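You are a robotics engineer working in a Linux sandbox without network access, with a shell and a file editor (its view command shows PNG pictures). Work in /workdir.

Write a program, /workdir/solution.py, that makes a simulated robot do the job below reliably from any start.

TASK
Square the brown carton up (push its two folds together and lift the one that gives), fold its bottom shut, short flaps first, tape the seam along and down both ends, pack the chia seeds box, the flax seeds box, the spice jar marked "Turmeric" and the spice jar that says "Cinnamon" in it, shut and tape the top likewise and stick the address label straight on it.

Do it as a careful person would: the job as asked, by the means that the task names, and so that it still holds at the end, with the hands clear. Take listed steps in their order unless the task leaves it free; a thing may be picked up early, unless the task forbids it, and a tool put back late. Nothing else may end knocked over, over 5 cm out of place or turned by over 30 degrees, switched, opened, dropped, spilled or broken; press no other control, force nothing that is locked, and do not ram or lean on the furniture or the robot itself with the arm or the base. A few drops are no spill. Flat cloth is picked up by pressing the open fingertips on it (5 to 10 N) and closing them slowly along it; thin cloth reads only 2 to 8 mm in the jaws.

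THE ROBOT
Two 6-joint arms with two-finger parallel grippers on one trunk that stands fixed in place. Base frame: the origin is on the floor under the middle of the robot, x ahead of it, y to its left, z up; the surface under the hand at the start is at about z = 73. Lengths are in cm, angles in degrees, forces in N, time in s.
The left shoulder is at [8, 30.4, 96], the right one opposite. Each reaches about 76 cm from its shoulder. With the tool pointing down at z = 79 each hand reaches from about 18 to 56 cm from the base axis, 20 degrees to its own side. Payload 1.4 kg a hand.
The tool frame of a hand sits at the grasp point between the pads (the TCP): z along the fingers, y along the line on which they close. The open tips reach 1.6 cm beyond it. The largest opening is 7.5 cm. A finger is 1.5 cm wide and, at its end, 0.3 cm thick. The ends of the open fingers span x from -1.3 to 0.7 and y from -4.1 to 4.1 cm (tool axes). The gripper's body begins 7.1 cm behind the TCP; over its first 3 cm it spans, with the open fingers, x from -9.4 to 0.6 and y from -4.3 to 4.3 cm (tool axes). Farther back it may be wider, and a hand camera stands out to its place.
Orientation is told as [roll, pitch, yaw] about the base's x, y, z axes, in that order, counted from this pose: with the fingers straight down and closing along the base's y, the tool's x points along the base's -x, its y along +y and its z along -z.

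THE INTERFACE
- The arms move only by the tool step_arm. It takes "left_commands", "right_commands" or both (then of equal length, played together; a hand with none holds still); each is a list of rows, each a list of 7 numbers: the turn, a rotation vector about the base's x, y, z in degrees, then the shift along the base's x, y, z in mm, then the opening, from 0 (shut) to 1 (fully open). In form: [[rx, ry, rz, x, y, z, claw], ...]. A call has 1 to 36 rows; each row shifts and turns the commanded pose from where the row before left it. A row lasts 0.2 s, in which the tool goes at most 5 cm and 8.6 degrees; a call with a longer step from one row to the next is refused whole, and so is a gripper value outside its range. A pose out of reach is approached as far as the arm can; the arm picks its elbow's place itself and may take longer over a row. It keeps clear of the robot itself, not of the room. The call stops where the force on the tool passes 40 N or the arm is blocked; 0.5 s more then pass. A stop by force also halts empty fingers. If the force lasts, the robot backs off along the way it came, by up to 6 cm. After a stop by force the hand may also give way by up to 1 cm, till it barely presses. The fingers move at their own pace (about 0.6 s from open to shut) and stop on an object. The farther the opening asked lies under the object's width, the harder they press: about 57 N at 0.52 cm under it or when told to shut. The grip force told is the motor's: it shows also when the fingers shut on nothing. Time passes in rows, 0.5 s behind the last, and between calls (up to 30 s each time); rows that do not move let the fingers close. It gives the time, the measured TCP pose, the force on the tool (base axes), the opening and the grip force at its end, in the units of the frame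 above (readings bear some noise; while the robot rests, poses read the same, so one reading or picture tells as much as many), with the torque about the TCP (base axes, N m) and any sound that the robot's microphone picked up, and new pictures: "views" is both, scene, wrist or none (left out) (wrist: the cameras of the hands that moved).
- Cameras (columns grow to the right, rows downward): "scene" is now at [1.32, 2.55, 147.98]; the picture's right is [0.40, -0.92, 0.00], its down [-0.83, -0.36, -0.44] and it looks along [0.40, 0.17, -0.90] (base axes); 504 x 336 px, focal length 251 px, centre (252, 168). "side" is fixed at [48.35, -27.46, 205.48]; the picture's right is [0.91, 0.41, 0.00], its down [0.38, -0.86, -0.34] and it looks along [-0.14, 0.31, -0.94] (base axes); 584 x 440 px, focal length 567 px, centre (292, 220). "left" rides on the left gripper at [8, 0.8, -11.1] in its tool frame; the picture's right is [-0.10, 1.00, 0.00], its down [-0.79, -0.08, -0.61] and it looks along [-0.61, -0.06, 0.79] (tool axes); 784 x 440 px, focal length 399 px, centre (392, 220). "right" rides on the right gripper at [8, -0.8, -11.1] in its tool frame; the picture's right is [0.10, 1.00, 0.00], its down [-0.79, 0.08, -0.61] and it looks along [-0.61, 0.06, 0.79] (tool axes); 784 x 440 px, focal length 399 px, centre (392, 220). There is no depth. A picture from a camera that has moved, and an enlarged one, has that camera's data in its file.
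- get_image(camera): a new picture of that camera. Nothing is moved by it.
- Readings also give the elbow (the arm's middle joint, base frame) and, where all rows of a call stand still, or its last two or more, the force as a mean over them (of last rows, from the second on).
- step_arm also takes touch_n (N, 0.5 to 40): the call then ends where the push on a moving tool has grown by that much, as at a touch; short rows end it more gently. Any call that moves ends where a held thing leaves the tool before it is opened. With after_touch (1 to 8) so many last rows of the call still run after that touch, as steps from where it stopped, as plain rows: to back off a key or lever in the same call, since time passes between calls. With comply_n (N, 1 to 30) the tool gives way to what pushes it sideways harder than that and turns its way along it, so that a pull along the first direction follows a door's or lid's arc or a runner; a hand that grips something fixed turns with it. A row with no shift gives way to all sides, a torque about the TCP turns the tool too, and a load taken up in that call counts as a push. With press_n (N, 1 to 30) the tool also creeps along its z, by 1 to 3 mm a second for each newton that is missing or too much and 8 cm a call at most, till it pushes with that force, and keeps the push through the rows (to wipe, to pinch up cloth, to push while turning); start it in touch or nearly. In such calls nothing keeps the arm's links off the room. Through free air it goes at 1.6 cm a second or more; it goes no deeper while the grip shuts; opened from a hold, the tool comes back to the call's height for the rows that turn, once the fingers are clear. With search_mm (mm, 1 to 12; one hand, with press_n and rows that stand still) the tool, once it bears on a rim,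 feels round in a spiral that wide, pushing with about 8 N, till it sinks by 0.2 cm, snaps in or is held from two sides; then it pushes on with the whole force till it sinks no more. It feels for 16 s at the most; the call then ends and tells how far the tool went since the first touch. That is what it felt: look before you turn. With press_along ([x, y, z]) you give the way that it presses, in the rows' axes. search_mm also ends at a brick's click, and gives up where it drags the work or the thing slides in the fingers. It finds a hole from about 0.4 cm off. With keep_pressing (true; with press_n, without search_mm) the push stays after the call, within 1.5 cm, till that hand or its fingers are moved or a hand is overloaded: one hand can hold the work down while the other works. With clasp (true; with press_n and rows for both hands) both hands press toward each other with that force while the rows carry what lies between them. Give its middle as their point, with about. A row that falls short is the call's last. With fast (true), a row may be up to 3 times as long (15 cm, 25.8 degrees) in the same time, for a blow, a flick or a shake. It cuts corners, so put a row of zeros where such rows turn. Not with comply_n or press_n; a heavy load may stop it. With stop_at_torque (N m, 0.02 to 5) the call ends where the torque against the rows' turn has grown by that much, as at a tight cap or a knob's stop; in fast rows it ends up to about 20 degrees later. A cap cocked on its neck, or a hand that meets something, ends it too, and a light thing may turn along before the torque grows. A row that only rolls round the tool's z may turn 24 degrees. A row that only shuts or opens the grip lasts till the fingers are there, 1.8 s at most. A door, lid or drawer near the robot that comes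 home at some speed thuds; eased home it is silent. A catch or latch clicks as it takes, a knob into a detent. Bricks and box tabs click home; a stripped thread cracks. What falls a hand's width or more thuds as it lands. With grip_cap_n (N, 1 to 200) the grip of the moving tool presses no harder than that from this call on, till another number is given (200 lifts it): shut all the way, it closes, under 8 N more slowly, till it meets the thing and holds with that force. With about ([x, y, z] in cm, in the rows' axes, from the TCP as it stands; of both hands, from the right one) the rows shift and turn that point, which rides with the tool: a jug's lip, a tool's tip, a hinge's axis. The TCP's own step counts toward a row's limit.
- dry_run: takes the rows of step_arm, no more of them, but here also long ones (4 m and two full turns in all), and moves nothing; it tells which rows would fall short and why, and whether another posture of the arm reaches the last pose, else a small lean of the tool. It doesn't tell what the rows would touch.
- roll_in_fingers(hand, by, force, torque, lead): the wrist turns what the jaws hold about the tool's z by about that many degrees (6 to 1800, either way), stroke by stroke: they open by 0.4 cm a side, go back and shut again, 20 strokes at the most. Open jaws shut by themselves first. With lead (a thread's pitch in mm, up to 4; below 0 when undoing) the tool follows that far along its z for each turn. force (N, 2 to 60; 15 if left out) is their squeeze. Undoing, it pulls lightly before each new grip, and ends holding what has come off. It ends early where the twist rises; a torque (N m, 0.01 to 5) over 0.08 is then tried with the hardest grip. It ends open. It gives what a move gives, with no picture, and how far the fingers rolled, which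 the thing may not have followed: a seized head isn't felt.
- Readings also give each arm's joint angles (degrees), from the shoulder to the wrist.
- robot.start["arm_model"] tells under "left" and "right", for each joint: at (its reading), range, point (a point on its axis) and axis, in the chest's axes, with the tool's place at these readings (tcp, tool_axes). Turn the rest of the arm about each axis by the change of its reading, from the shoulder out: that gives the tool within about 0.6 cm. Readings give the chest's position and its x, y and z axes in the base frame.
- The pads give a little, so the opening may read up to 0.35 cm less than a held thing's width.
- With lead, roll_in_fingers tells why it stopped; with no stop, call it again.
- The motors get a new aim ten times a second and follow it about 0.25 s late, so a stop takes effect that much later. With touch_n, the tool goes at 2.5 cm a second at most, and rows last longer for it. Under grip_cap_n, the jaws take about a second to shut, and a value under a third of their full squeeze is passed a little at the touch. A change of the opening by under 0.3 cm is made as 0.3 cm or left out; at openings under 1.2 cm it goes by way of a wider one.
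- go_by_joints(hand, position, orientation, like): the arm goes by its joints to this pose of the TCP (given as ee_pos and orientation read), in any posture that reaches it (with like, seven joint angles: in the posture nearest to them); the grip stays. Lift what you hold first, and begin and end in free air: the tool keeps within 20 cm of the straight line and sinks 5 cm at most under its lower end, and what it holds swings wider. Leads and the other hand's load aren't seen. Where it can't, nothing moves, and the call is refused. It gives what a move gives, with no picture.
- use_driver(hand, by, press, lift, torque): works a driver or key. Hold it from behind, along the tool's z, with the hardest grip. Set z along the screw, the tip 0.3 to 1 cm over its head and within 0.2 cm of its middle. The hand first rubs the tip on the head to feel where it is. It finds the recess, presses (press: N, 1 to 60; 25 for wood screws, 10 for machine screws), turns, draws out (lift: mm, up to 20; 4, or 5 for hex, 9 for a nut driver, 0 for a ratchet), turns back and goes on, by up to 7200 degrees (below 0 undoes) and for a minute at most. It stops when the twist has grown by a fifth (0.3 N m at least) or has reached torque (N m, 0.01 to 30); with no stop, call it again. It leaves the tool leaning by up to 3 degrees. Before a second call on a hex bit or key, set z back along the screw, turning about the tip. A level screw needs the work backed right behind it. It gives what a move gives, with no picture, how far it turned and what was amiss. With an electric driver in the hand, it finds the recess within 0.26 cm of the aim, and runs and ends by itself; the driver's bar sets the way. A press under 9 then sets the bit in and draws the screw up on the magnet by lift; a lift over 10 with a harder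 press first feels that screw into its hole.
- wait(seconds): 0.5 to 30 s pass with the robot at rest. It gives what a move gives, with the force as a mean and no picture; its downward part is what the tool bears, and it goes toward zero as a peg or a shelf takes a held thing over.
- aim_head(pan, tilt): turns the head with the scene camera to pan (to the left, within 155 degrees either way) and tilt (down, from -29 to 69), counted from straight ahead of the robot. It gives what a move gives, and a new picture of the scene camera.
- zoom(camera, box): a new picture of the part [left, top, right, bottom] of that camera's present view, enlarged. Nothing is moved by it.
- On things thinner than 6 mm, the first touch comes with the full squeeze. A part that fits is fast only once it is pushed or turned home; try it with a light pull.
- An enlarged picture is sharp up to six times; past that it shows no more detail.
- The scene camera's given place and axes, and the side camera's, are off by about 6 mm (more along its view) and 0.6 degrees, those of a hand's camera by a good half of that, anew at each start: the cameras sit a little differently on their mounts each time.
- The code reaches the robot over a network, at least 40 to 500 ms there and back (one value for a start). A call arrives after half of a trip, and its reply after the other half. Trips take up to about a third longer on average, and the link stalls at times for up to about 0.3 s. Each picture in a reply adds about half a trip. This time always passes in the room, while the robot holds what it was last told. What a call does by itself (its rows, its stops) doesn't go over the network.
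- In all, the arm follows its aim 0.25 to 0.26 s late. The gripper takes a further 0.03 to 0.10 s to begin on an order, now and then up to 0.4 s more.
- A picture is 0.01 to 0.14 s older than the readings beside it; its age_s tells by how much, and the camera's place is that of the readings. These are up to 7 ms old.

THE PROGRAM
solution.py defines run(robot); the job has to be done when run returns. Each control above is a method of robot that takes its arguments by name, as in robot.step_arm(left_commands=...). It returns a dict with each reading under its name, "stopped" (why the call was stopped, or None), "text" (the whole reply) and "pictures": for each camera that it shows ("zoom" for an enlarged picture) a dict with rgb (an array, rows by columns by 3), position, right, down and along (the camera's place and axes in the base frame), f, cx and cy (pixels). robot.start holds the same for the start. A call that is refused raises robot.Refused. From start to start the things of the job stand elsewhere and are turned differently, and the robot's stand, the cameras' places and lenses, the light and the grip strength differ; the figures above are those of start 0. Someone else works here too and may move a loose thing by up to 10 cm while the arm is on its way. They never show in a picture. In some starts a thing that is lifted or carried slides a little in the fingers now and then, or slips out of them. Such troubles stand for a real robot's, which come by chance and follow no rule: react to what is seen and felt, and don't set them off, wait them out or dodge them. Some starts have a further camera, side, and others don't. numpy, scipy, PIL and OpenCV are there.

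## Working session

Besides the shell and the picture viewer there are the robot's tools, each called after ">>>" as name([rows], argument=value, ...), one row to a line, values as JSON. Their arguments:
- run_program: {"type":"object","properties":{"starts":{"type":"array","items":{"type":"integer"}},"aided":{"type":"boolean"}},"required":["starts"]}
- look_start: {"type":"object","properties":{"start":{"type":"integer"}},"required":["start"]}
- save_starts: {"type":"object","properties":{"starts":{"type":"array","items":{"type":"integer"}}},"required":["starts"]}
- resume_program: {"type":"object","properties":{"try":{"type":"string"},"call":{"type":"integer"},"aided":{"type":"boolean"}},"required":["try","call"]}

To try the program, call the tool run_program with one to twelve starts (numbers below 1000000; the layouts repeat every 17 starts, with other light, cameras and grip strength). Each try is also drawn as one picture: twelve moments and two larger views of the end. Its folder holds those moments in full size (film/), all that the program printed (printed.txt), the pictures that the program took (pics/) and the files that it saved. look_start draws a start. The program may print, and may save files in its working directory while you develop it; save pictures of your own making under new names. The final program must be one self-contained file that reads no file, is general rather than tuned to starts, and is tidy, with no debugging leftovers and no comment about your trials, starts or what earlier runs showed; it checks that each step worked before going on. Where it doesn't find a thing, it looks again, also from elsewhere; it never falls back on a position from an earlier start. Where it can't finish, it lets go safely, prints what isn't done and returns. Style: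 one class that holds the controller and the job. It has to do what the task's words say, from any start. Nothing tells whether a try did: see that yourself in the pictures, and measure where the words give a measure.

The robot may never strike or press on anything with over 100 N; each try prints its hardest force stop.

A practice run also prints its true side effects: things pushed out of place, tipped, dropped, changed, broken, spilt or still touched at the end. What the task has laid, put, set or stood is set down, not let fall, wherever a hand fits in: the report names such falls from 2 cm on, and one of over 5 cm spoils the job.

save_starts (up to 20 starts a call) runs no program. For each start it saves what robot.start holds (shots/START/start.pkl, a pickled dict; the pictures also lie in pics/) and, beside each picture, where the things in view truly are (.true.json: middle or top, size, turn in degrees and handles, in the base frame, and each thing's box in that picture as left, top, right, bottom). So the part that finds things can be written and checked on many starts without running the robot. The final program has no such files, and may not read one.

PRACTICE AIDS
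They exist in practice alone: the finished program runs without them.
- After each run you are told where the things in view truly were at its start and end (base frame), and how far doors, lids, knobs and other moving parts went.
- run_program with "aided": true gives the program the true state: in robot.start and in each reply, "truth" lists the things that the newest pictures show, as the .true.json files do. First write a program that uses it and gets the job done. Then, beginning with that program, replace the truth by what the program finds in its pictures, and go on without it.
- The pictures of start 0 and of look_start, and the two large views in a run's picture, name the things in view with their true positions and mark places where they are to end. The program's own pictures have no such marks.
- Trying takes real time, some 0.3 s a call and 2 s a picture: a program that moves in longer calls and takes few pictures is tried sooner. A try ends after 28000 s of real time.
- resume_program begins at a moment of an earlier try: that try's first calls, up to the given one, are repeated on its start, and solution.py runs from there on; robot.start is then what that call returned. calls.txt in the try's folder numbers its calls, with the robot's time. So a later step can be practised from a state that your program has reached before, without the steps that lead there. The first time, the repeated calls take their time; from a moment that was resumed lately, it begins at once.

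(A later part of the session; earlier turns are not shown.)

```bash
cd /workdir && echo "== 31"; grep -v "^   cal\|roll\|confirm" runs/070_start31/log.txt | cut -c1-170 | sed -n '14,26p'; echo "== 26"; grep -v "^   cal\|confirm" runs/070_start26/log.txt | cut -c1-230 | head -9; echo "== 32";  grep -v "^   cal\|confirm\|width\|down\|check" runs/070_start32/log.txt | cut -c1-190 | sed -n '12,200p' | grep -v "pack\|jar \|box True" | head -70
```

```text
== 31
  m q=0.30 at [ 45.3 -18.7  84.3] yaw -48.6 skew 89 up [-1. 59. -2. 65.] [179]  C=[39.4, -23.4, 84.4] yaw -49.0 tilt 90 rightB=60
  m q=0.32 at [ 45.6 -18.9  84.3] yaw -49.0 skew 89 up [-1. 90. 42. 89.] [198]  C=[39.4, -23.4, 84.4] yaw -49.0 tilt 90 rightB=88
  m q=0.36 at [ 46.1 -18.7  84.3] yaw -48.8 skew 89 up [38. 89. 35. 89.] [213]  C=[40.1, -23.4, 84.4] yaw -49.0 tilt 90 frontB=40
[213] 04foldlongbottflap t=619 real=714 cpu=74
   gun [-0.46 -0.16 -0.13 -0.27  0.04 -0.11] 0.47
  m q=0.28 at [ 46.6 -18.7  84.3] yaw -46.2 skew 89 up [89. 89. 89. 89.] [270]  C=[40.8, -23.6, 84.4] yaw -46.0 tilt 90 rightB=90 rightW=90
   tape [-1.36 -0.57 -1.15 -0.52]
   taped [1. 1.]
[271] 05tapebott t=767 real=924 cpu=79
  m q=0.24 at [ 45.3 -14.2  79.8] yaw -97.5 skew 90 up [-0.  0. -0.  0.] [282]  C=[60.3, -17.8, 86.5] yaw -95.0 tilt 180 rightW=90
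[282] 06tipover t=802 real=961 cpu=82
[290] in ['set_upright', 'stand_up', 'take_flap']
   TROUBLE did not get hold of the flap
== 26
[66] 00looktablover t=168 real=247 cpu=40
   pinned -0.05 0.17
  m q=0.36 at [ 50.6 -13.2  79.8] yaw -87.4 skew 18 up [-0.  0.  0. -0.] [100]  C=[50.2, -14.2, 73.2] yaw -88.0 tilt 0
  why right #3 -0.23: margin -1@18 q=[ -1.  53.  44.  83. 101.  86.] jump 12 room 5.2@13 (solid 8.8 ball 51/63 at [ 56. -17.  99.] box [80. 20. 88.] [12.8 28.5 15. ]) z=[ 0.01 -0.2  -0.98] x=[-0.05  0.98 -0.2 ]
  why right #4 -0.25: margin -1@18 q=[  2.  53.  45.  83. 109.  89.] jump 12 room 3.2@13 (solid 6.9 ball 51/63 at [ 55. -14.  99.] box [80. 20. 88.] [12.8 28.5 15. ]) z=[ 0.02 -0.33 -0.94] x=[-0.04  0.94 -0.33]
[100] in ['square_up', 'overbend', 'choose', 'best', 'best']
   TROUBLE found no way to push the fold
  m q=0.36 at [ 50.6 -13.2  79.8] yaw -87.4 skew 18 up [-0.  0.  0. -0.] [112]  C=[50.2, -14.2, 73.2] yaw -88.0 tilt 0
  why right #3 -0.22: margin -1@18 q=[ -1.  53.  44.  83. 101.  86.] jump 12 room 5.2@13 (solid 8.8 ball 51/63 at [ 56. -17.  99.] box [80. 20. 88.] [12.8 28.5 15. ]) z=[ 0.01 -0.2  -0.98] x=[-0.04  0.98 -0.2 ]
== 32
  m q=0.06 at [ 50.5 -15.9  84.3] yaw -52.9 skew 88 up [46. 90. 41. 88.] [191]  C=[42.5, -15.4, 84.4] yaw -86.0 tilt 90
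  SEARCH q=0.34 at [ 50.1 -15.   84.3] yaw -86.3 skew 89 up [29. 90. 35. 91.] [196]  C=[42.5, -15.4, 84.4] yaw -86.0 tilt 90
[196] 04foldlongbottflap t=576 real=724 cpu=73
  m q=0.33 at [ 47.4 -17.6  84.3] yaw -49.1 skew 90 up [25. 86. 26. 88.] [208]  C=[41.2, -22.0, 84.4] yaw -48.0 tilt 90 frontB=26
   gun [ 0.34 -0.2  -0.45 -0.22  0.71 -0.39] 0.49
   roll [12.69  0.05 -5.32] 
   roll [ 9.44 -0.09 -5.35] 
   roll [ 9.42  0.02 -0.82] 
   roll [11.3   0.18 -0.04] 
   roll [8.8  0.31 0.77] 
   roll [8.77 0.37 0.82] 
[243] in ['tape_shut', 'tape_seam', 'cross_edge', 'roll_tape']
   TROUBLE the roller got stuck
   flaps (np.float64(0.11), array([94., 90., 94., 91.])) (np.float64(0.11), array([ 1., 58., -1., 59.])) (np.float64(0.11), array([45., 88., 40., 87.]))
  m q=0.11 at [ 49.  -17.1  84.3] yaw -44.7 skew 90 up [95. 82. 94. 87.] [264]  C=[34.0, 0.8, 84.4] yaw -135.0 tilt 90
  SEARCH q=0.19 at [35.5 -5.1 84.3] yaw -46.0 skew 90 up [94. 90. 94. 91.] [269]  C=[34.0, 0.8, 84.4] yaw -135.0 tilt 90
[269] in ['tape_shut', 'place_carton', 'best', 'best']
   TROUBLE found no way to move the carton
   flaps (np.float64(0.19), array([ 5., 94., -4., 87.])) (np.float64(0.19), array([ 5., 95., 27., 87.])) (np.float64(0.18), array([95., 92., 95., 90.]))
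  m q=0.18 at [35.5 -5.1 84.3] yaw -46.0 skew 90 up [95. 93. 96. 91.] [282]  C=[34.0, 0.8, 84.4] yaw -135.0 tilt 90
  SEARCH q=0.25 at [40.  -4.2 84.3] yaw 44.3 skew 90 up [ 2. 95. 34. 87.] [287]  C=[34.0, 0.8, 84.4] yaw -135.0 tilt 90
[295] in ['tape_shut', 'place_carton', 'take_flap']
   TROUBLE did not get hold of the flap
   flaps (np.float64(0.3), array([31., 85., 39., 88.])) (np.float64(0.25), array([ 1., 87., 35., 87.])) (np.float64(0.25), array([-1., 85., 35., 87.]))
  m q=0.33 at [ 47.2 -18.   84.3] yaw 131.7 skew 90 up [26. 85. 40. 84.] [320]  C=[41.2, -22.5, 84.4] yaw -48.0 tilt 90 frontB=43
   gun [ 0.34 -0.22 -0.51 -0.46  0.69 -0.46] 0.49
   roll [12.56  0.09 -5.31] 
   roll [10.17  0.06 -5.19] 
   roll [10.13  0.01 -0.75]  rip, rip
   roll [11.37  0.14  0.08] 
   roll [8.02 0.45 1.2 ] 
   roll [7.68 0.23 1.07]  rip
   roll [2.41 0.15 1.09]  rip, rip
   roll [-7.91 -0.23  1.26]  rip, rip, rip, rip rip,
   roll [-11.08   0.26  -0.79] 
   roll [-10.51   0.2   -0.88]  rip
   roll [-10.36   0.2   -4.82]  rip
   roll [-10.27   0.36  -4.88]  snap
   roll [-13.4    0.3    4.16] 
  m q=0.25 at [ 47.4 -18.   84.3] yaw -46.9 skew 90 up [89. 84. 88. 85.] [365]  C=[41.5, -22.6, 84.4] yaw -46.0 tilt 90 frontB=90 frontT=6 rightB=90 rightW=89
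   tape [-1.29 -0.54 -1.4  -0.47]
   taped [1. 1.]
[366] 05tapebott t=1074 real=1378 cpu=200
  m q=0.36 at [ 49.6 -16.   79.8] yaw -90.4 skew 90 up [0. 0. 0. 0.] [377]  C=[48.6, -16.0, 86.5] yaw -90.0 tilt 180 frontB=90 frontT=5 leftB=90 rightB=90 rightW=89
[377] 06tipover t=1110 real=1415 cpu=202
  m q=0.38 at [ 44.2 -13.2  78.2] yaw -100.3 skew 91 up [ 1. -1. -1.  0.] [389]  C=[49.9, -14.2, 78.0] yaw -100.0 tilt 90 backB=90 frontB=90 rightB=90 rightW=89
[389] 07stanupri t=1145 real=1447 cpu=204
  m q=0.37 at [ 44.2 -13.2  78.2] yaw -100.4 skew 91 up [ 1. -1. -1.  0.] [410]  C=[49.9, -14.2, 78.0] yaw -100.0 tilt 90
  m q=0.35 at [ 44.1 -13.2  78.2] yaw -100.4 skew 91 up [ 1. -2. -2.  0.] [431]  C=[49.9, -14.2, 78.0] yaw -100.0 tilt 90
  m q=0.35 at [ 44.1 -13.2  78.2] yaw -100.3 skew 91 up [ 1. -2. -2.  1.] [469]  C=[49.9, -14.2, 78.0] yaw -100.0 tilt 90 rightW=89
  m q=0.35 at [ 44.1 -13.1  78.2] yaw -100.5 skew 91 up [ 2. -2. -2.  1.] [507]  C=[49.9, -14.2, 78.0] yaw -100.0 tilt 90
  m q=0.38 at [ 44.1 -13.1  78.2] yaw -100.2 skew 90 up [ 2. 59. -2. 59.] [520]  C=[49.9, -14.2, 78.0] yaw -100.0 tilt 90 rightT=59
[520] 12foldshortopflap t=1475 real=1768 cpu=220
  m q=0.32 at [ 46.5 -18.3  78.2] yaw -51.0 skew 91 up [ 2. 60. -2. 60.] [532]  C=[50.7, -14.0, 78.0] yaw -51.0 tilt 90
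  m q=0.29 at [ 46.8 -18.5  78.2] yaw -51.5 skew 91 up [ 1. 87. 24. 90.] [552]  C=[50.8, -14.2, 78.0] yaw -51.0 tilt 90
[562] in ['shut_long_flaps', 'fold_long_flap', 'take_flap']
   TROUBLE did not get hold of the flap
   flaps (np.float64(0.32), array([-0., 86., 24., 89.])) (np.float64(0.31), array([-0., 85., 24., 88.])) (np.float64(0.28), array([ 1., 81., 22., 62.]))
[582] in ['shut_long_flaps', 'fold_long_flap', 'take_flap']
   TROUBLE did not get hold of the flap
   flaps (np.float64(0.32), array([-0., 85., 24., 89.])) (np.float64(0.32), array([ 0., 86., 24., 89.])) (np.float64(0.28), array([-1., 85., -2., 88.]))
[602] in ['shut_long_flaps', 'fold_long_flap', 'take_flap']
   TROUBLE did not get hold of the flap
   flaps (np.float64(0.31), array([ 0., 85., 24., 89.])) (np.float64(0.31), array([-0., 86., 24., 89.])) (np.float64(0.29), array([35., 84., 24., 87.]))
[622] in ['shut_long_flaps', 'fold_long_flap', 'take_flap']
   TROUBLE did not get hold of the flap
   flaps (np.float64(0.32), array([ 0., 85., 24., 89.])) (np.float64(0.31), array([-1., 85., 24., 89.])) (np.float64(0.31), array([-0., 85., 24., 88.]))
[642] in ['shut_long_flaps', 'fold_long_flap', 'take_flap']
   TROUBLE did not get hold of the flap
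Gave up: did not get hold of the flap. Not done: fold the long top flaps, tape the top, stick the label on, put the tape gun back, take the hands away
```

```bash
cd /workdir && ls && wc -l src/*.py && cat build
```

```text
S.py
__pycache__
build
dev
exp
last
lib.py
mk
pics
py
runs
shots
solution.py
src
start0
tools
view
   262 src/a_geometry.py
   178 src/b_models.py
   200 src/b_vision.py
   299 src/c_control.py
    82 src/d_capture.py
    95 src/e_calibrate.py
   230 src/f_survey.py
   176 src/g_open.py
   170 src/h_carry.py
   100 src/i_fold.py
    95 src/j_gun.py
   136 src/j_tape.py
   102 src/k_pack.py
   121 src/l_label.py
   123 src/m_job.py
     4 src/z_run.py
  2373 total
#!/usr/bin/env python3
"""build [dev/x.py [state.pkl]]: concatenates src/ (+ dev wrapper, test file, embedded state) into solution.py"""
import sys,glob,py_compile,base64,os
os.chdir('/workdir')
s=''.join(open(f).read() for f in sorted(glob.glob('src/[a-y]_*.py')))
if len(sys.argv)>1:
    st=base64.b64encode(open(sys.argv[2],'rb').read()).decode() if len(sys.argv)>2 else None
    s+='\n\nSTATE='+repr(st)+'\n'+open('dev/wrap.py').read()+'\n'+open(sys.argv[1]).read()
else: s+=open('src/z_run.py').read()
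open('solution.py','w').write(s); py_compile.compile('solution.py',doraise=True)
```

```bash
cd /workdir && cat src/a_geometry.py src/b_models.py
```

```text
"""Squares up a flat carton, tapes its bottom, packs it, tapes its top and labels it.

Lengths are in cm, angles in degrees and forces in N. Poses are 4 x 4 matrices in the base frame.
"""
import contextlib
import itertools
import math

import cv2
import numpy as np
from scipy.optimize import least_squares
from scipy.spatial.transform import Rotation

X, Y, Z = np.eye(3)
SIDE = {'left': 1, 'right': -1}
OTHER = {'left': 'right', 'right': 'left'}
TABLE = 73.0

# ---------------------------------------------------------------- the arms

LOWER = np.array([-148., -88, 2, -88, 2, -118])
UPPER = np.array([173., 118, 175, 88, 178, 118])
STIFFNESS = np.array([80., 80, 80, 10, 10, 10]) * 100 * math.pi / 180  # N cm per degree
DOWN = np.diag([-1., 1, -1])
FULL_OPENING = 7.5
TIP = 1.6  # from the TCP to the fingers' ends

# Balls that fill a finger (x, z, radius; the tip first) and the rest of a hand (x, y, z, radius).
FINGER_BALLS = np.array([
    (-.55, 1.45, .15), (.45, 1.45, .15), (-1.6, .3, .3), (.3, .3, .35), (-2.6, -.9, .45), (.1, -.9, .5),
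    (-3.7, -2.1, .6), (-.2, -2.3, .8), (-4.9, -3.4, .8), (-.7, -4.2, 1.3), (-6.6, -5.1, 1.), (-.8, -5.8, 1.4),
    (-8.4, -6.2, 1.1), (-3.4, -4.8, 1.4), (-5.3, -5.7, 1.4)])
HAND_BALLS = np.array(
    [(x, y, -7.4, 1.3) for x in (-8.1, -5.6, -3.2, -.7) for y in (-3, 0, 3)]
    + [(-4.4, 0, -11, 3.), (-4.4, 0, -14, 3.), (-8, 0, -10, 1.6)]
    + [(x, 0, -12.3, .6) for x in (0, 2, 4, 6)] + [(8.6, 0, -12, 1.9)])
# The radii of the balls along an arm from wrist to shoulder, and how much more room the controller keeps between arms.
LINK_RADII = np.array([3.6, 4, 4.2, 4.2, 4.2, 4.2, 4.4, 4.8, 5.5, 4.6, 4.6, 4.8, 6.5])
LINK_MARGINS = np.array([0, 1, 1.2, 1.2, 1, 1.5, 2.8, 2.4, 2, .5, 0, 0, 0])


class Trouble(Exception):
    """A step did not work out."""


def unit(v):
    v = np.asarray(v, float)
    return v / np.linalg.norm(v, axis=-1, keepdims=True)


def sin(angle):
    return np.sin(np.radians(angle))


def cos(angle):
    return np.cos(np.radians(angle))


def wrap(angle, period=360):
    return (angle + period / 2) % period - period / 2


def pose(rotation=np.eye(3), position=(0, 0, 0)):
    rotation, position = np.asarray(rotation, float), np.asarray(position, float)
    result = np.zeros(np.broadcast_shapes(rotation.shape[:-2], position.shape[:-1]) + (4, 4))
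    result[..., :3, :3], result[..., :3, 3], result[..., 3, 3] = rotation, position, 1
    return result


def shift(offset):
    return pose(position=offset)


def spin(vector):
    """The rotation matrices of rotation vectors."""
    vector = np.asarray(vector, float)
    return Rotation.from_rotvec(vector.reshape(-1, 3), degrees=True).as_matrix().reshape(vector.shape + (3,))


def turn(axis, angle, about=(0, 0, 0)):
    rotation = spin(np.multiply.outer(angle, axis))
    return pose(rotation, about - rotation @ np.asarray(about, float))


def standing(x, y, yaw, z=TABLE):
    return shift(np.stack(np.broadcast_arrays(x, y, z), -1)) @ turn(Z, yaw)


def yaw_of(frame):
    return np.degrees(np.arctan2(frame[..., 1, 0], frame[..., 0, 0]))


def apply(frame, points):
    """Points (n, 3) or one point, taken from a frame (or many) to its parent."""
    points = np.asarray(points, float)
    if points.ndim == 1:
        return frame[..., :3, :3] @ points + frame[..., :3, 3]
    return points @ np.swapaxes(frame[..., :3, :3], -1, -2) + frame[..., None, :3, 3]


def between(first, second):
    """The rotation vectors that turn the first poses into the second."""
    change = second[..., :3, :3] @ np.swapaxes(first[..., :3, :3], -1, -2)
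    return Rotation.from_matrix(change.reshape(-1, 3, 3)).as_rotvec(degrees=True).reshape(change.shape[:-1])


def tool(along, camera_side, tip):
    """The pose of a hand whose fingers point along a direction and end at a point."""
    z = unit(along)
    y = unit(np.cross(z, camera_side))
    return pose(np.stack(np.broadcast_arrays(np.cross(y, z), y, z), -1), tip - TIP * z)


def pushing(frame, force, at=TIP * Z, torque=0):
    """A waypoint at which a hand exerts a force at a point of its own."""
    return frame, np.r_[force, np.cross(frame[:3, :3] @ at, force) + torque]


def grid(*ranges):
    """All combinations of the values, as one array for each range."""
    return [values.ravel() for values in np.meshgrid(*ranges, indexing='ij')]


def forward(hand, angles):
    """The tool's pose, and a point on each joint's axis and the axis itself."""
    side = SIDE[hand]
    q1, q2, q3, q4, q5, q6 = np.moveaxis(np.asarray(angles, float), -1, 0)[..., None]
    out = cos(q1) * X - side * sin(q1) * Y
    across = np.cross(Z, out)

    def pitched(angle):
        return cos(angle) * out + sin(angle) * Z

    base = np.array([6, 30 * side, 96]) + 0 * out
    shoulder = base + 2 * out
    elbow = shoulder + 26.4 * pitched(90 - q2)
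    wrist = elbow + 24.5 * pitched(90 - q2 - q3) + 6 * pitched(180 - q2 - q3)
    link, up = pitched(90 - q2 - q3 - q4), pitched(180 - q2 - q3 - q4)
    swivel = wrist + 7.4 * link
    z = sin(q5) * link - side * cos(q5) * across
    x = -cos(q6) * up + side * sin(q6) * np.cross(z, up)
    frame = pose(np.stack([x, np.cross(z, x), z], -1), swivel + 16.63 * z + 4.4 * x)
    points = np.stack([base, shoulder, elbow, wrist, swivel, swivel], -2)
    axes = np.stack([-side * Z + 0 * out, across, across, across, side * up, -side * z], -2)
    return frame, points, axes


def inverse(hand, frame):
    """Joint angles for tool poses, and by how many cm the arm could still stretch."""
    side = SIDE[hand]
    x, z = frame[..., :3, 0], frame[..., :3, 2]
    swivel = frame[..., :3, 3] - 16.63 * z - 4.4 * x - (6, 30 * side, 96)
    out = unit(swivel * (1, 1, 0))
    across = np.cross(Z, out)
    sideways = (z * across).sum(-1)
    link = unit(z - across * sideways[..., None] + 1e-9 * out)
    wrist = swivel - 7.4 * link
    radius, height = (wrist * out).sum(-1) - 2, wrist[..., 2]
    span, forearm = np.hypot(radius, height), math.hypot(24.5, 6)
    upper = np.arctan2(height, radius) + np.arccos(np.clip((26.4**2 + span**2 - forearm**2) / (52.8 * span), -1, 1))
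    lower = np.arctan2(height - 26.4 * np.sin(upper), radius - 26.4 * np.cos(upper)) - math.atan2(6, 24.5)
    under = np.cross(across, link)
    angles = np.degrees(np.stack([
        -side * np.arctan2(out[..., 1], out[..., 0]), math.pi / 2 - upper, upper - lower,
        lower - np.arctan2(link[..., 2], (link * out).sum(-1)),
        math.pi / 2 + side * np.arcsin(np.clip(sideways, -1, 1)),
        -side * np.arctan2((x * np.cross(z, under)).sum(-1), (x * under).sum(-1))], -1))
    angles[..., 3] = wrap(angles[..., 3])
    return angles, 26.4 + forearm - span


def joint_torques(hand, angles, wrench):
    """The joints' torques (N cm) for a force and a torque about the TCP."""
    frame, points, axes = forward(hand, angles)
    lever = frame[..., None, :3, 3] - points
    return (axes * (np.cross(lever, wrench[..., None, :3]) + wrench[..., None, 3:])).sum(-1)


def own_weight(hand, angles):
    """The torques (N m) of the arm's weight on its joints."""
    frame, points, axes = forward(hand, angles)
    centres = np.stack([points[..., 1:3, :].mean(-2), points[..., 2:4, :].mean(-2), points[..., 3:5, :].mean(-2),
                        apply(frame, (-3.5, 0, -10))], -2)
    borne = np.array([[0, 0, 0, 0], [1, 1, 1, 1], [0, 1, 1, 1], [0, 0, 1, 1], [0, 0, 0, 1], [0, 0, 0, 1]])
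    lever = (borne * (.144, .096, .07, .085))[..., None] * (centres[..., None, :, :] - points[..., None, :])
    return (axes * np.cross(lever.sum(-2), -Z)).sum(-1)


def hand_balls(opening, load=np.zeros((0, 4))):
    """Centres, in the tool's frame, and radii of balls that fill a hand and its load, the fingertips first."""
    balls = np.vstack([[(x, side * r, z, r) for x, z, r in FINGER_BALLS for side in (1, -1)], HAND_BALLS, load])
    sides = np.r_[[.5, -.5] * len(FINGER_BALLS), np.zeros(len(HAND_BALLS) + len(load))]
    return balls[:, :3] + np.multiply.outer(opening, np.outer(sides, Y)), balls[:, 3]


def arm_balls(hand, angles, opening, load):
    """Centres and radii of balls that fill an arm: fingertips first, then hand, load and links."""
    frame, points, axes = forward(hand, angles)
    local, sizes = hand_balls(opening, load)
    shoulder, elbow, wrist, swivel = (points[..., k, :] for k in (1, 2, 3, 4))
    crook = elbow + unit(np.cross(wrist - elbow, axes[..., 1, :]) + .245 * (wrist - elbow)) * 5
    links = [swivel, swivel + 5 * SIDE[hand] * axes[..., 4, :]]
    links += [wrist + (crook - wrist) * t for t in (0, .2, .4, .6, .8, 1)]
    links += [elbow + (shoulder - elbow) * t for t in (0, .25, .5, .75, 1)]
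    return np.concatenate([apply(frame, local), np.stack(links, -2)], -2), np.r_[sizes, LINK_RADII]


def widened(radii):
    return np.r_[radii[:-len(LINK_RADII)], LINK_RADII + LINK_MARGINS]


def box(frame, low, high):
    """A box as (pose of its centre, half sizes)."""
    low, high = np.asarray(low, float), np.asarray(high, float)
    return frame @ shift((low + high) / 2), abs(high - low) / 2


def box_distance(points, solid):
    """How far points lie from a box; a moving box has a pose for each row of points."""
    frame, half = solid
    beyond = abs((points - frame[..., None, :3, 3]) @ frame[..., :3, :3]) - half
    return np.linalg.norm(np.maximum(beyond, 0), axis=-1) + np.minimum(beyond.max(-1), 0)


def corners(solid):
    return apply(solid[0], np.array(list(itertools.product((-1, 1), repeat=3))) * solid[1])


# ---------------------------------------------------------------- pictures

def project(picture, points):
    """Column and row at which points show, counted from the first pixel's centre."""
    offset = np.asarray(points, float) - picture['position']
    depth = offset @ picture['along']
    return np.stack([picture['cx'] - .5 + picture['f'] * (offset @ picture['right']) / depth,
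                     picture['cy'] - .5 + picture['f'] * (offset @ picture['down']) / depth], -1)


def rays(picture, pixels):
    pixels = (np.asarray(pixels, float) + .5 - (picture['cx'], picture['cy'])) / picture['f']
    return picture['along'] + pixels[..., :1] * picture['right'] + pixels[..., 1:] * picture['down']


def on_level(picture, pixels, height):
    """The points at a height that show at these pixels."""
    ray = rays(picture, pixels)
    return picture['position'] + ray * ((height - picture['position'][2]) / ray[..., 2])[..., None]


def camera_pose(picture):
    return pose(np.stack([picture['right'], picture['down'], picture['along']], -1), picture['position'])


def seen_from(picture, frame):
    return dict(picture, right=frame[:3, 0], down=frame[:3, 1], along=frame[:3, 2], position=frame[:3, 3])


def sample(image, pixels):
    pixels = pixels.astype(np.float32)
    return cv2.remap(image, pixels[..., 0], pixels[..., 1], cv2.INTER_LINEAR)


# ---------------------------------------------------------------- the carton

# Inner measures of the carton; its frame has x along the long walls and z along the tube.
LENGTH, WIDTH, HEIGHT, BOARD, FLAP = 18., 13., 9.6, .35, 6.5
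NEAR, RIGHT, FAR, LEFT = range(4)


def wall_frames(carton):
    """A frame in the middle of each wall's inner face, with x along the wall and y pointing inwards."""
    lean = WIDTH * np.array([cos(carton['skew']), sin(carton['skew']), 0])
    first, second = np.array([(-LENGTH / 2, -WIDTH / 2, 0), (LENGTH / 2, -WIDTH / 2, 0)])
    middles = (first + second) / 2, second + lean / 2, (first + second) / 2 + lean, first + lean / 2
    headings = 0, carton['skew'], 180, carton['skew'] + 180
    return [carton['frame'] @ shift(middle) @ turn(Z, heading) for middle, heading in zip(middles, headings)]


def flap_frame(carton, wall, angle, end=1):
    """A frame in the middle of a flap's crease, with z along the flap and y off its inner face."""
    crease = HEIGHT / 2 - BOARD * (wall % 2)
    return wall_frames(carton)[wall] @ turn(Y, 90 - 90 * end) @ shift(crease * Z) @ turn(X, -np.asarray(angle))


def carton_panels(carton):
    panels = {}
    for wall, frame in enumerate(wall_frames(carton)):
        half, crease = (WIDTH if wall % 2 else LENGTH) / 2, HEIGHT / 2 - BOARD * (wall % 2)
        panels['wall', wall] = box(frame, (-half, -BOARD, -crease), (half, 0, crease))
        for name, end in (('upper', 1), ('lower', -1)):
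            panels[name, wall] = box(flap_frame(carton, wall, carton[name][wall], end),
                                     (.2 - half, -BOARD, 0), (half - .2, 0, FLAP))
    return panels


def carton_top(carton):
    """A frame in the middle of the shut upper flaps' outer face, with x along their seam."""
    return carton['frame'] @ shift((WIDTH / 2 * cos(carton['skew']), WIDTH / 2 * (sin(carton['skew']) - 1), HEIGHT / 2 + BOARD))


def moving_panels(cartons):
    """The panels of a carton that passes through several states, each with one pose for each state."""
    states = [carton_panels(carton) for carton in cartons]
    return {name: (np.array([state[name][0] for state in states]), half) for name, (_, half) in states[0].items()}


def lying_carton(x, y, yaw, skew):
    """The carton on its front wall, whose middle is at x, y."""
    frame = standing(x, y, yaw, TABLE + BOARD + WIDTH / 2) @ turn(X, 90)
    return {'frame': frame, 'skew': skew, 'upper': np.zeros(4), 'lower': np.zeros(4)}


def outline(solids):
    """Boxes as a model to fit: their edges and themselves."""
    solids = list(solids)
    return np.concatenate([box_edges(solid) for solid in solids]), solids


def drum(frame, radius, low, high):
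    """A cylinder round a frame's z as a model to fit."""
    edges = np.concatenate([ring_edges(frame, z * Z, radius) for z in (low, high)])
    half = .97 * radius * np.array([cos(22.5), sin(22.5)])
    return edges, [box(frame @ turn(Z, angle), (*-half, low), (*half, high)) for angle in (0, 45, 90, 135)]


def joined(*models):
    return np.concatenate([edges for edges, _ in models]), [solid for _, solids in models for solid in solids]



# ---------------------------------------------------------------- the other things

TRAY_SIZE, TRAY_FLOOR = (24., 35.), TABLE + .5
PACKET_SIZE, JAR_RADIUS, GOODS_HEIGHT = (5.6, 3.6), 2.15, 7.4
LABEL_SIZE, FEEDER_HEIGHT = (9., 5.8), 7.5
# The tape gun lies on its side, with x towards its nose; it tapes with its -y ahead.
GUN_LEVEL, GUN_WEIGHT, TAPING_LEAN = TRAY_FLOOR + 2.9, 4.5, 20
ROLL, ROLLER, ROLLER_RADIUS = np.array([3.7, .7, 0]), np.array([14.2, -5.22, 0]), 1.05
ROLLER_END = LENGTH / 2 + BOARD + ROLLER_RADIUS  # from the carton's middle to the roller on an end wall


def slab(frame, size, height):
    return box(frame, (-size[0] / 2, -size[1] / 2, 0), (size[0] / 2, size[1] / 2, height))


def tray_model(values):
    return outline([slab(standing(*values), TRAY_SIZE, .9)])


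def packet_model(values, floor=TRAY_FLOOR):
    return outline([slab(standing(*values, floor), np.subtract(PACKET_SIZE, .2), GOODS_HEIGHT - .1)])


def jar_model(values, floor=TRAY_FLOOR):
    frame = standing(*values[:2], 0, floor)
    return joined(drum(frame, JAR_RADIUS, .1, 4.6), drum(frame, 1.95, 5.5, 7.3))


def goods_solid(jar, frame):
    return slab(frame, (4.1, 4.1) if jar else PACKET_SIZE, GOODS_HEIGHT)


def goods_load(jar, grip):
    """What a hand has to know of a jar or packet that it holds."""
    if jar:
        balls = np.array([(0, 0, z, JAR_RADIUS) for z in (.8, 3, 5.2)])
    else:
        balls = np.array([(2.1 * x, 1.1 * y, z, .8) for x in (1, -1) for y in (1, -1) for z in (.5, 3.7, 6.8)])
    frame = np.linalg.inv(grip)
    return {'frame': frame, 'weight': 1., 'centre': apply(frame, 3.5 * Z),
            'balls': np.column_stack([apply(frame, balls[:, :3]), balls[:, 3]])}


def feeder_model(values, floor=TRAY_FLOOR):
    """The label, whose free end points along x, and the feeder under it."""
    frame = standing(*values, floor + FEEDER_HEIGHT)
    return outline([slab(frame, LABEL_SIZE, .02), box(frame, (-9.75, -6, -FEEDER_HEIGHT), (2.05, 6, 0))])


def label_model(frame, droop=0):
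    """The label's rim, with its nose drooping by so much."""
    x = np.linspace(.5, -.5, 5)
    side = np.column_stack([x * LABEL_SIZE[0], 0 * x + LABEL_SIZE[1] / 2, -droop * (.5 - x)**1.5])
    rim = apply(frame, np.vstack([side, side[::-1] * (1, -1, 1)]))
    return np.stack([rim, np.roll(rim, 1, 0)], 1), []


def label_load(grip):
    """What a hand has to know of the label that it holds."""
    balls = np.array([(x, y, -.3, .6) for x in (-4, -1.5, 1) for y in (-2.4, 0, 2.4)])
    frame = np.linalg.inv(grip)
    return {'name': 'label', 'frame': frame, 'weight': 0, 'centre': np.zeros(3),
            'balls': np.column_stack([apply(frame, balls[:, :3]), balls[:, 3]])}


def gun_model(frame):
    return joined(drum(frame @ shift(ROLL), 5.42, -2.43, 2.43), drum(frame @ shift(ROLL), 3.85, -2.45, 2.45),
                  drum(frame @ shift(ROLLER), 1., -2.68, 2.68), outline([box(frame, (-15.25, -3, -1.4), (-2.4, -1, 1.4))]))


def gun_solids(frame):
    return [box(frame, (-1.7, -4.8, -2.9), (9.2, 6.2, 2.9)), box(frame, (-15.3, -3, -1.4), (-1.7, -1, 1.4)),
            box(frame, (8, -6.3, -2.9), (15.3, 0, 2.9))]


def gun_grip(camera_side, lean, place):
    """A hand's pose in the gun's frame as it holds the handle, with its camera towards the nose (1) or away (-1)."""
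    along = np.multiply.outer(sin(lean), X) - np.multiply.outer(cos(lean), Z)
    return tool(along, camera_side * X, np.multiply.outer(place, X) + (0, -2, -.2) + TIP * along)


def gun_load(grip):
    """What a hand has to know of the gun that it holds: its pose, weight, centre and balls that fill it."""
    balls = np.array([(*ROLL + 2.9 * np.array([cos(a), sin(a), 0]), 3.1) for a in range(0, 360, 60)]
                     + [(x, -2, 0, 1.6) for x in (-14, -11, -8, -5, -2)]
                     + [(x, y, z, 1.2) for x, y in (ROLLER[:2], (11.5, -4), (14, -2.5), (11.5, -1)) for z in (-1.7, 1.7)])
    frame = np.linalg.inv(grip)
    return {'name': 'tape gun', 'frame': frame, 'weight': GUN_WEIGHT, 'centre': apply(frame, X),
            'balls': np.column_stack([apply(frame, balls[:, :3]), balls[:, 3]])}


def lying_gun_model(values):
    return gun_model(standing(*values, GUN_LEVEL))


# For each thing: the level of its top, the top's tones against the tray's, its model and the turns to try.
THINGS = {
    'label': (TRAY_FLOOR + FEEDER_HEIGHT, (.2, .12, -.02), feeder_model, range(0, 360, 15)),
    'chia seeds box': (TRAY_FLOOR + GOODS_HEIGHT, (-.3, .3, -.33), packet_model, range(0, 180, 15)),
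    'flax seeds box': (TRAY_FLOOR + GOODS_HEIGHT, (.2, .13, .01), packet_model, range(0, 180, 15)),
    'turmeric jar': (TRAY_FLOOR + 7.3, (-.32, -1.4, .55), jar_model, [0]),
    'cinnamon jar': (TRAY_FLOOR + 7.3, (-.8, -.52, -.03), jar_model, [0])}
# Where each of the goods is to stand in the carton, along and across it.
PLACES = {'chia seeds box': (3.3, 2.4), 'flax seeds box': (-3.3, 2.4), 'turmeric jar': (3.3, -3.5), 'cinnamon jar': (-3.3, -3.5)}
JARS = 'turmeric jar', 'cinnamon jar'
WORK_SPOT = np.array([42, -18, TABLE])
# Where (x, y, yaw) the arms are best able to work on the standing carton.
FOLDING_PLACE, TAPING_PLACE, PACKING_PLACE = (40, -16, -85), (45, -17.5, -48), (34.5, -11, -100)
```

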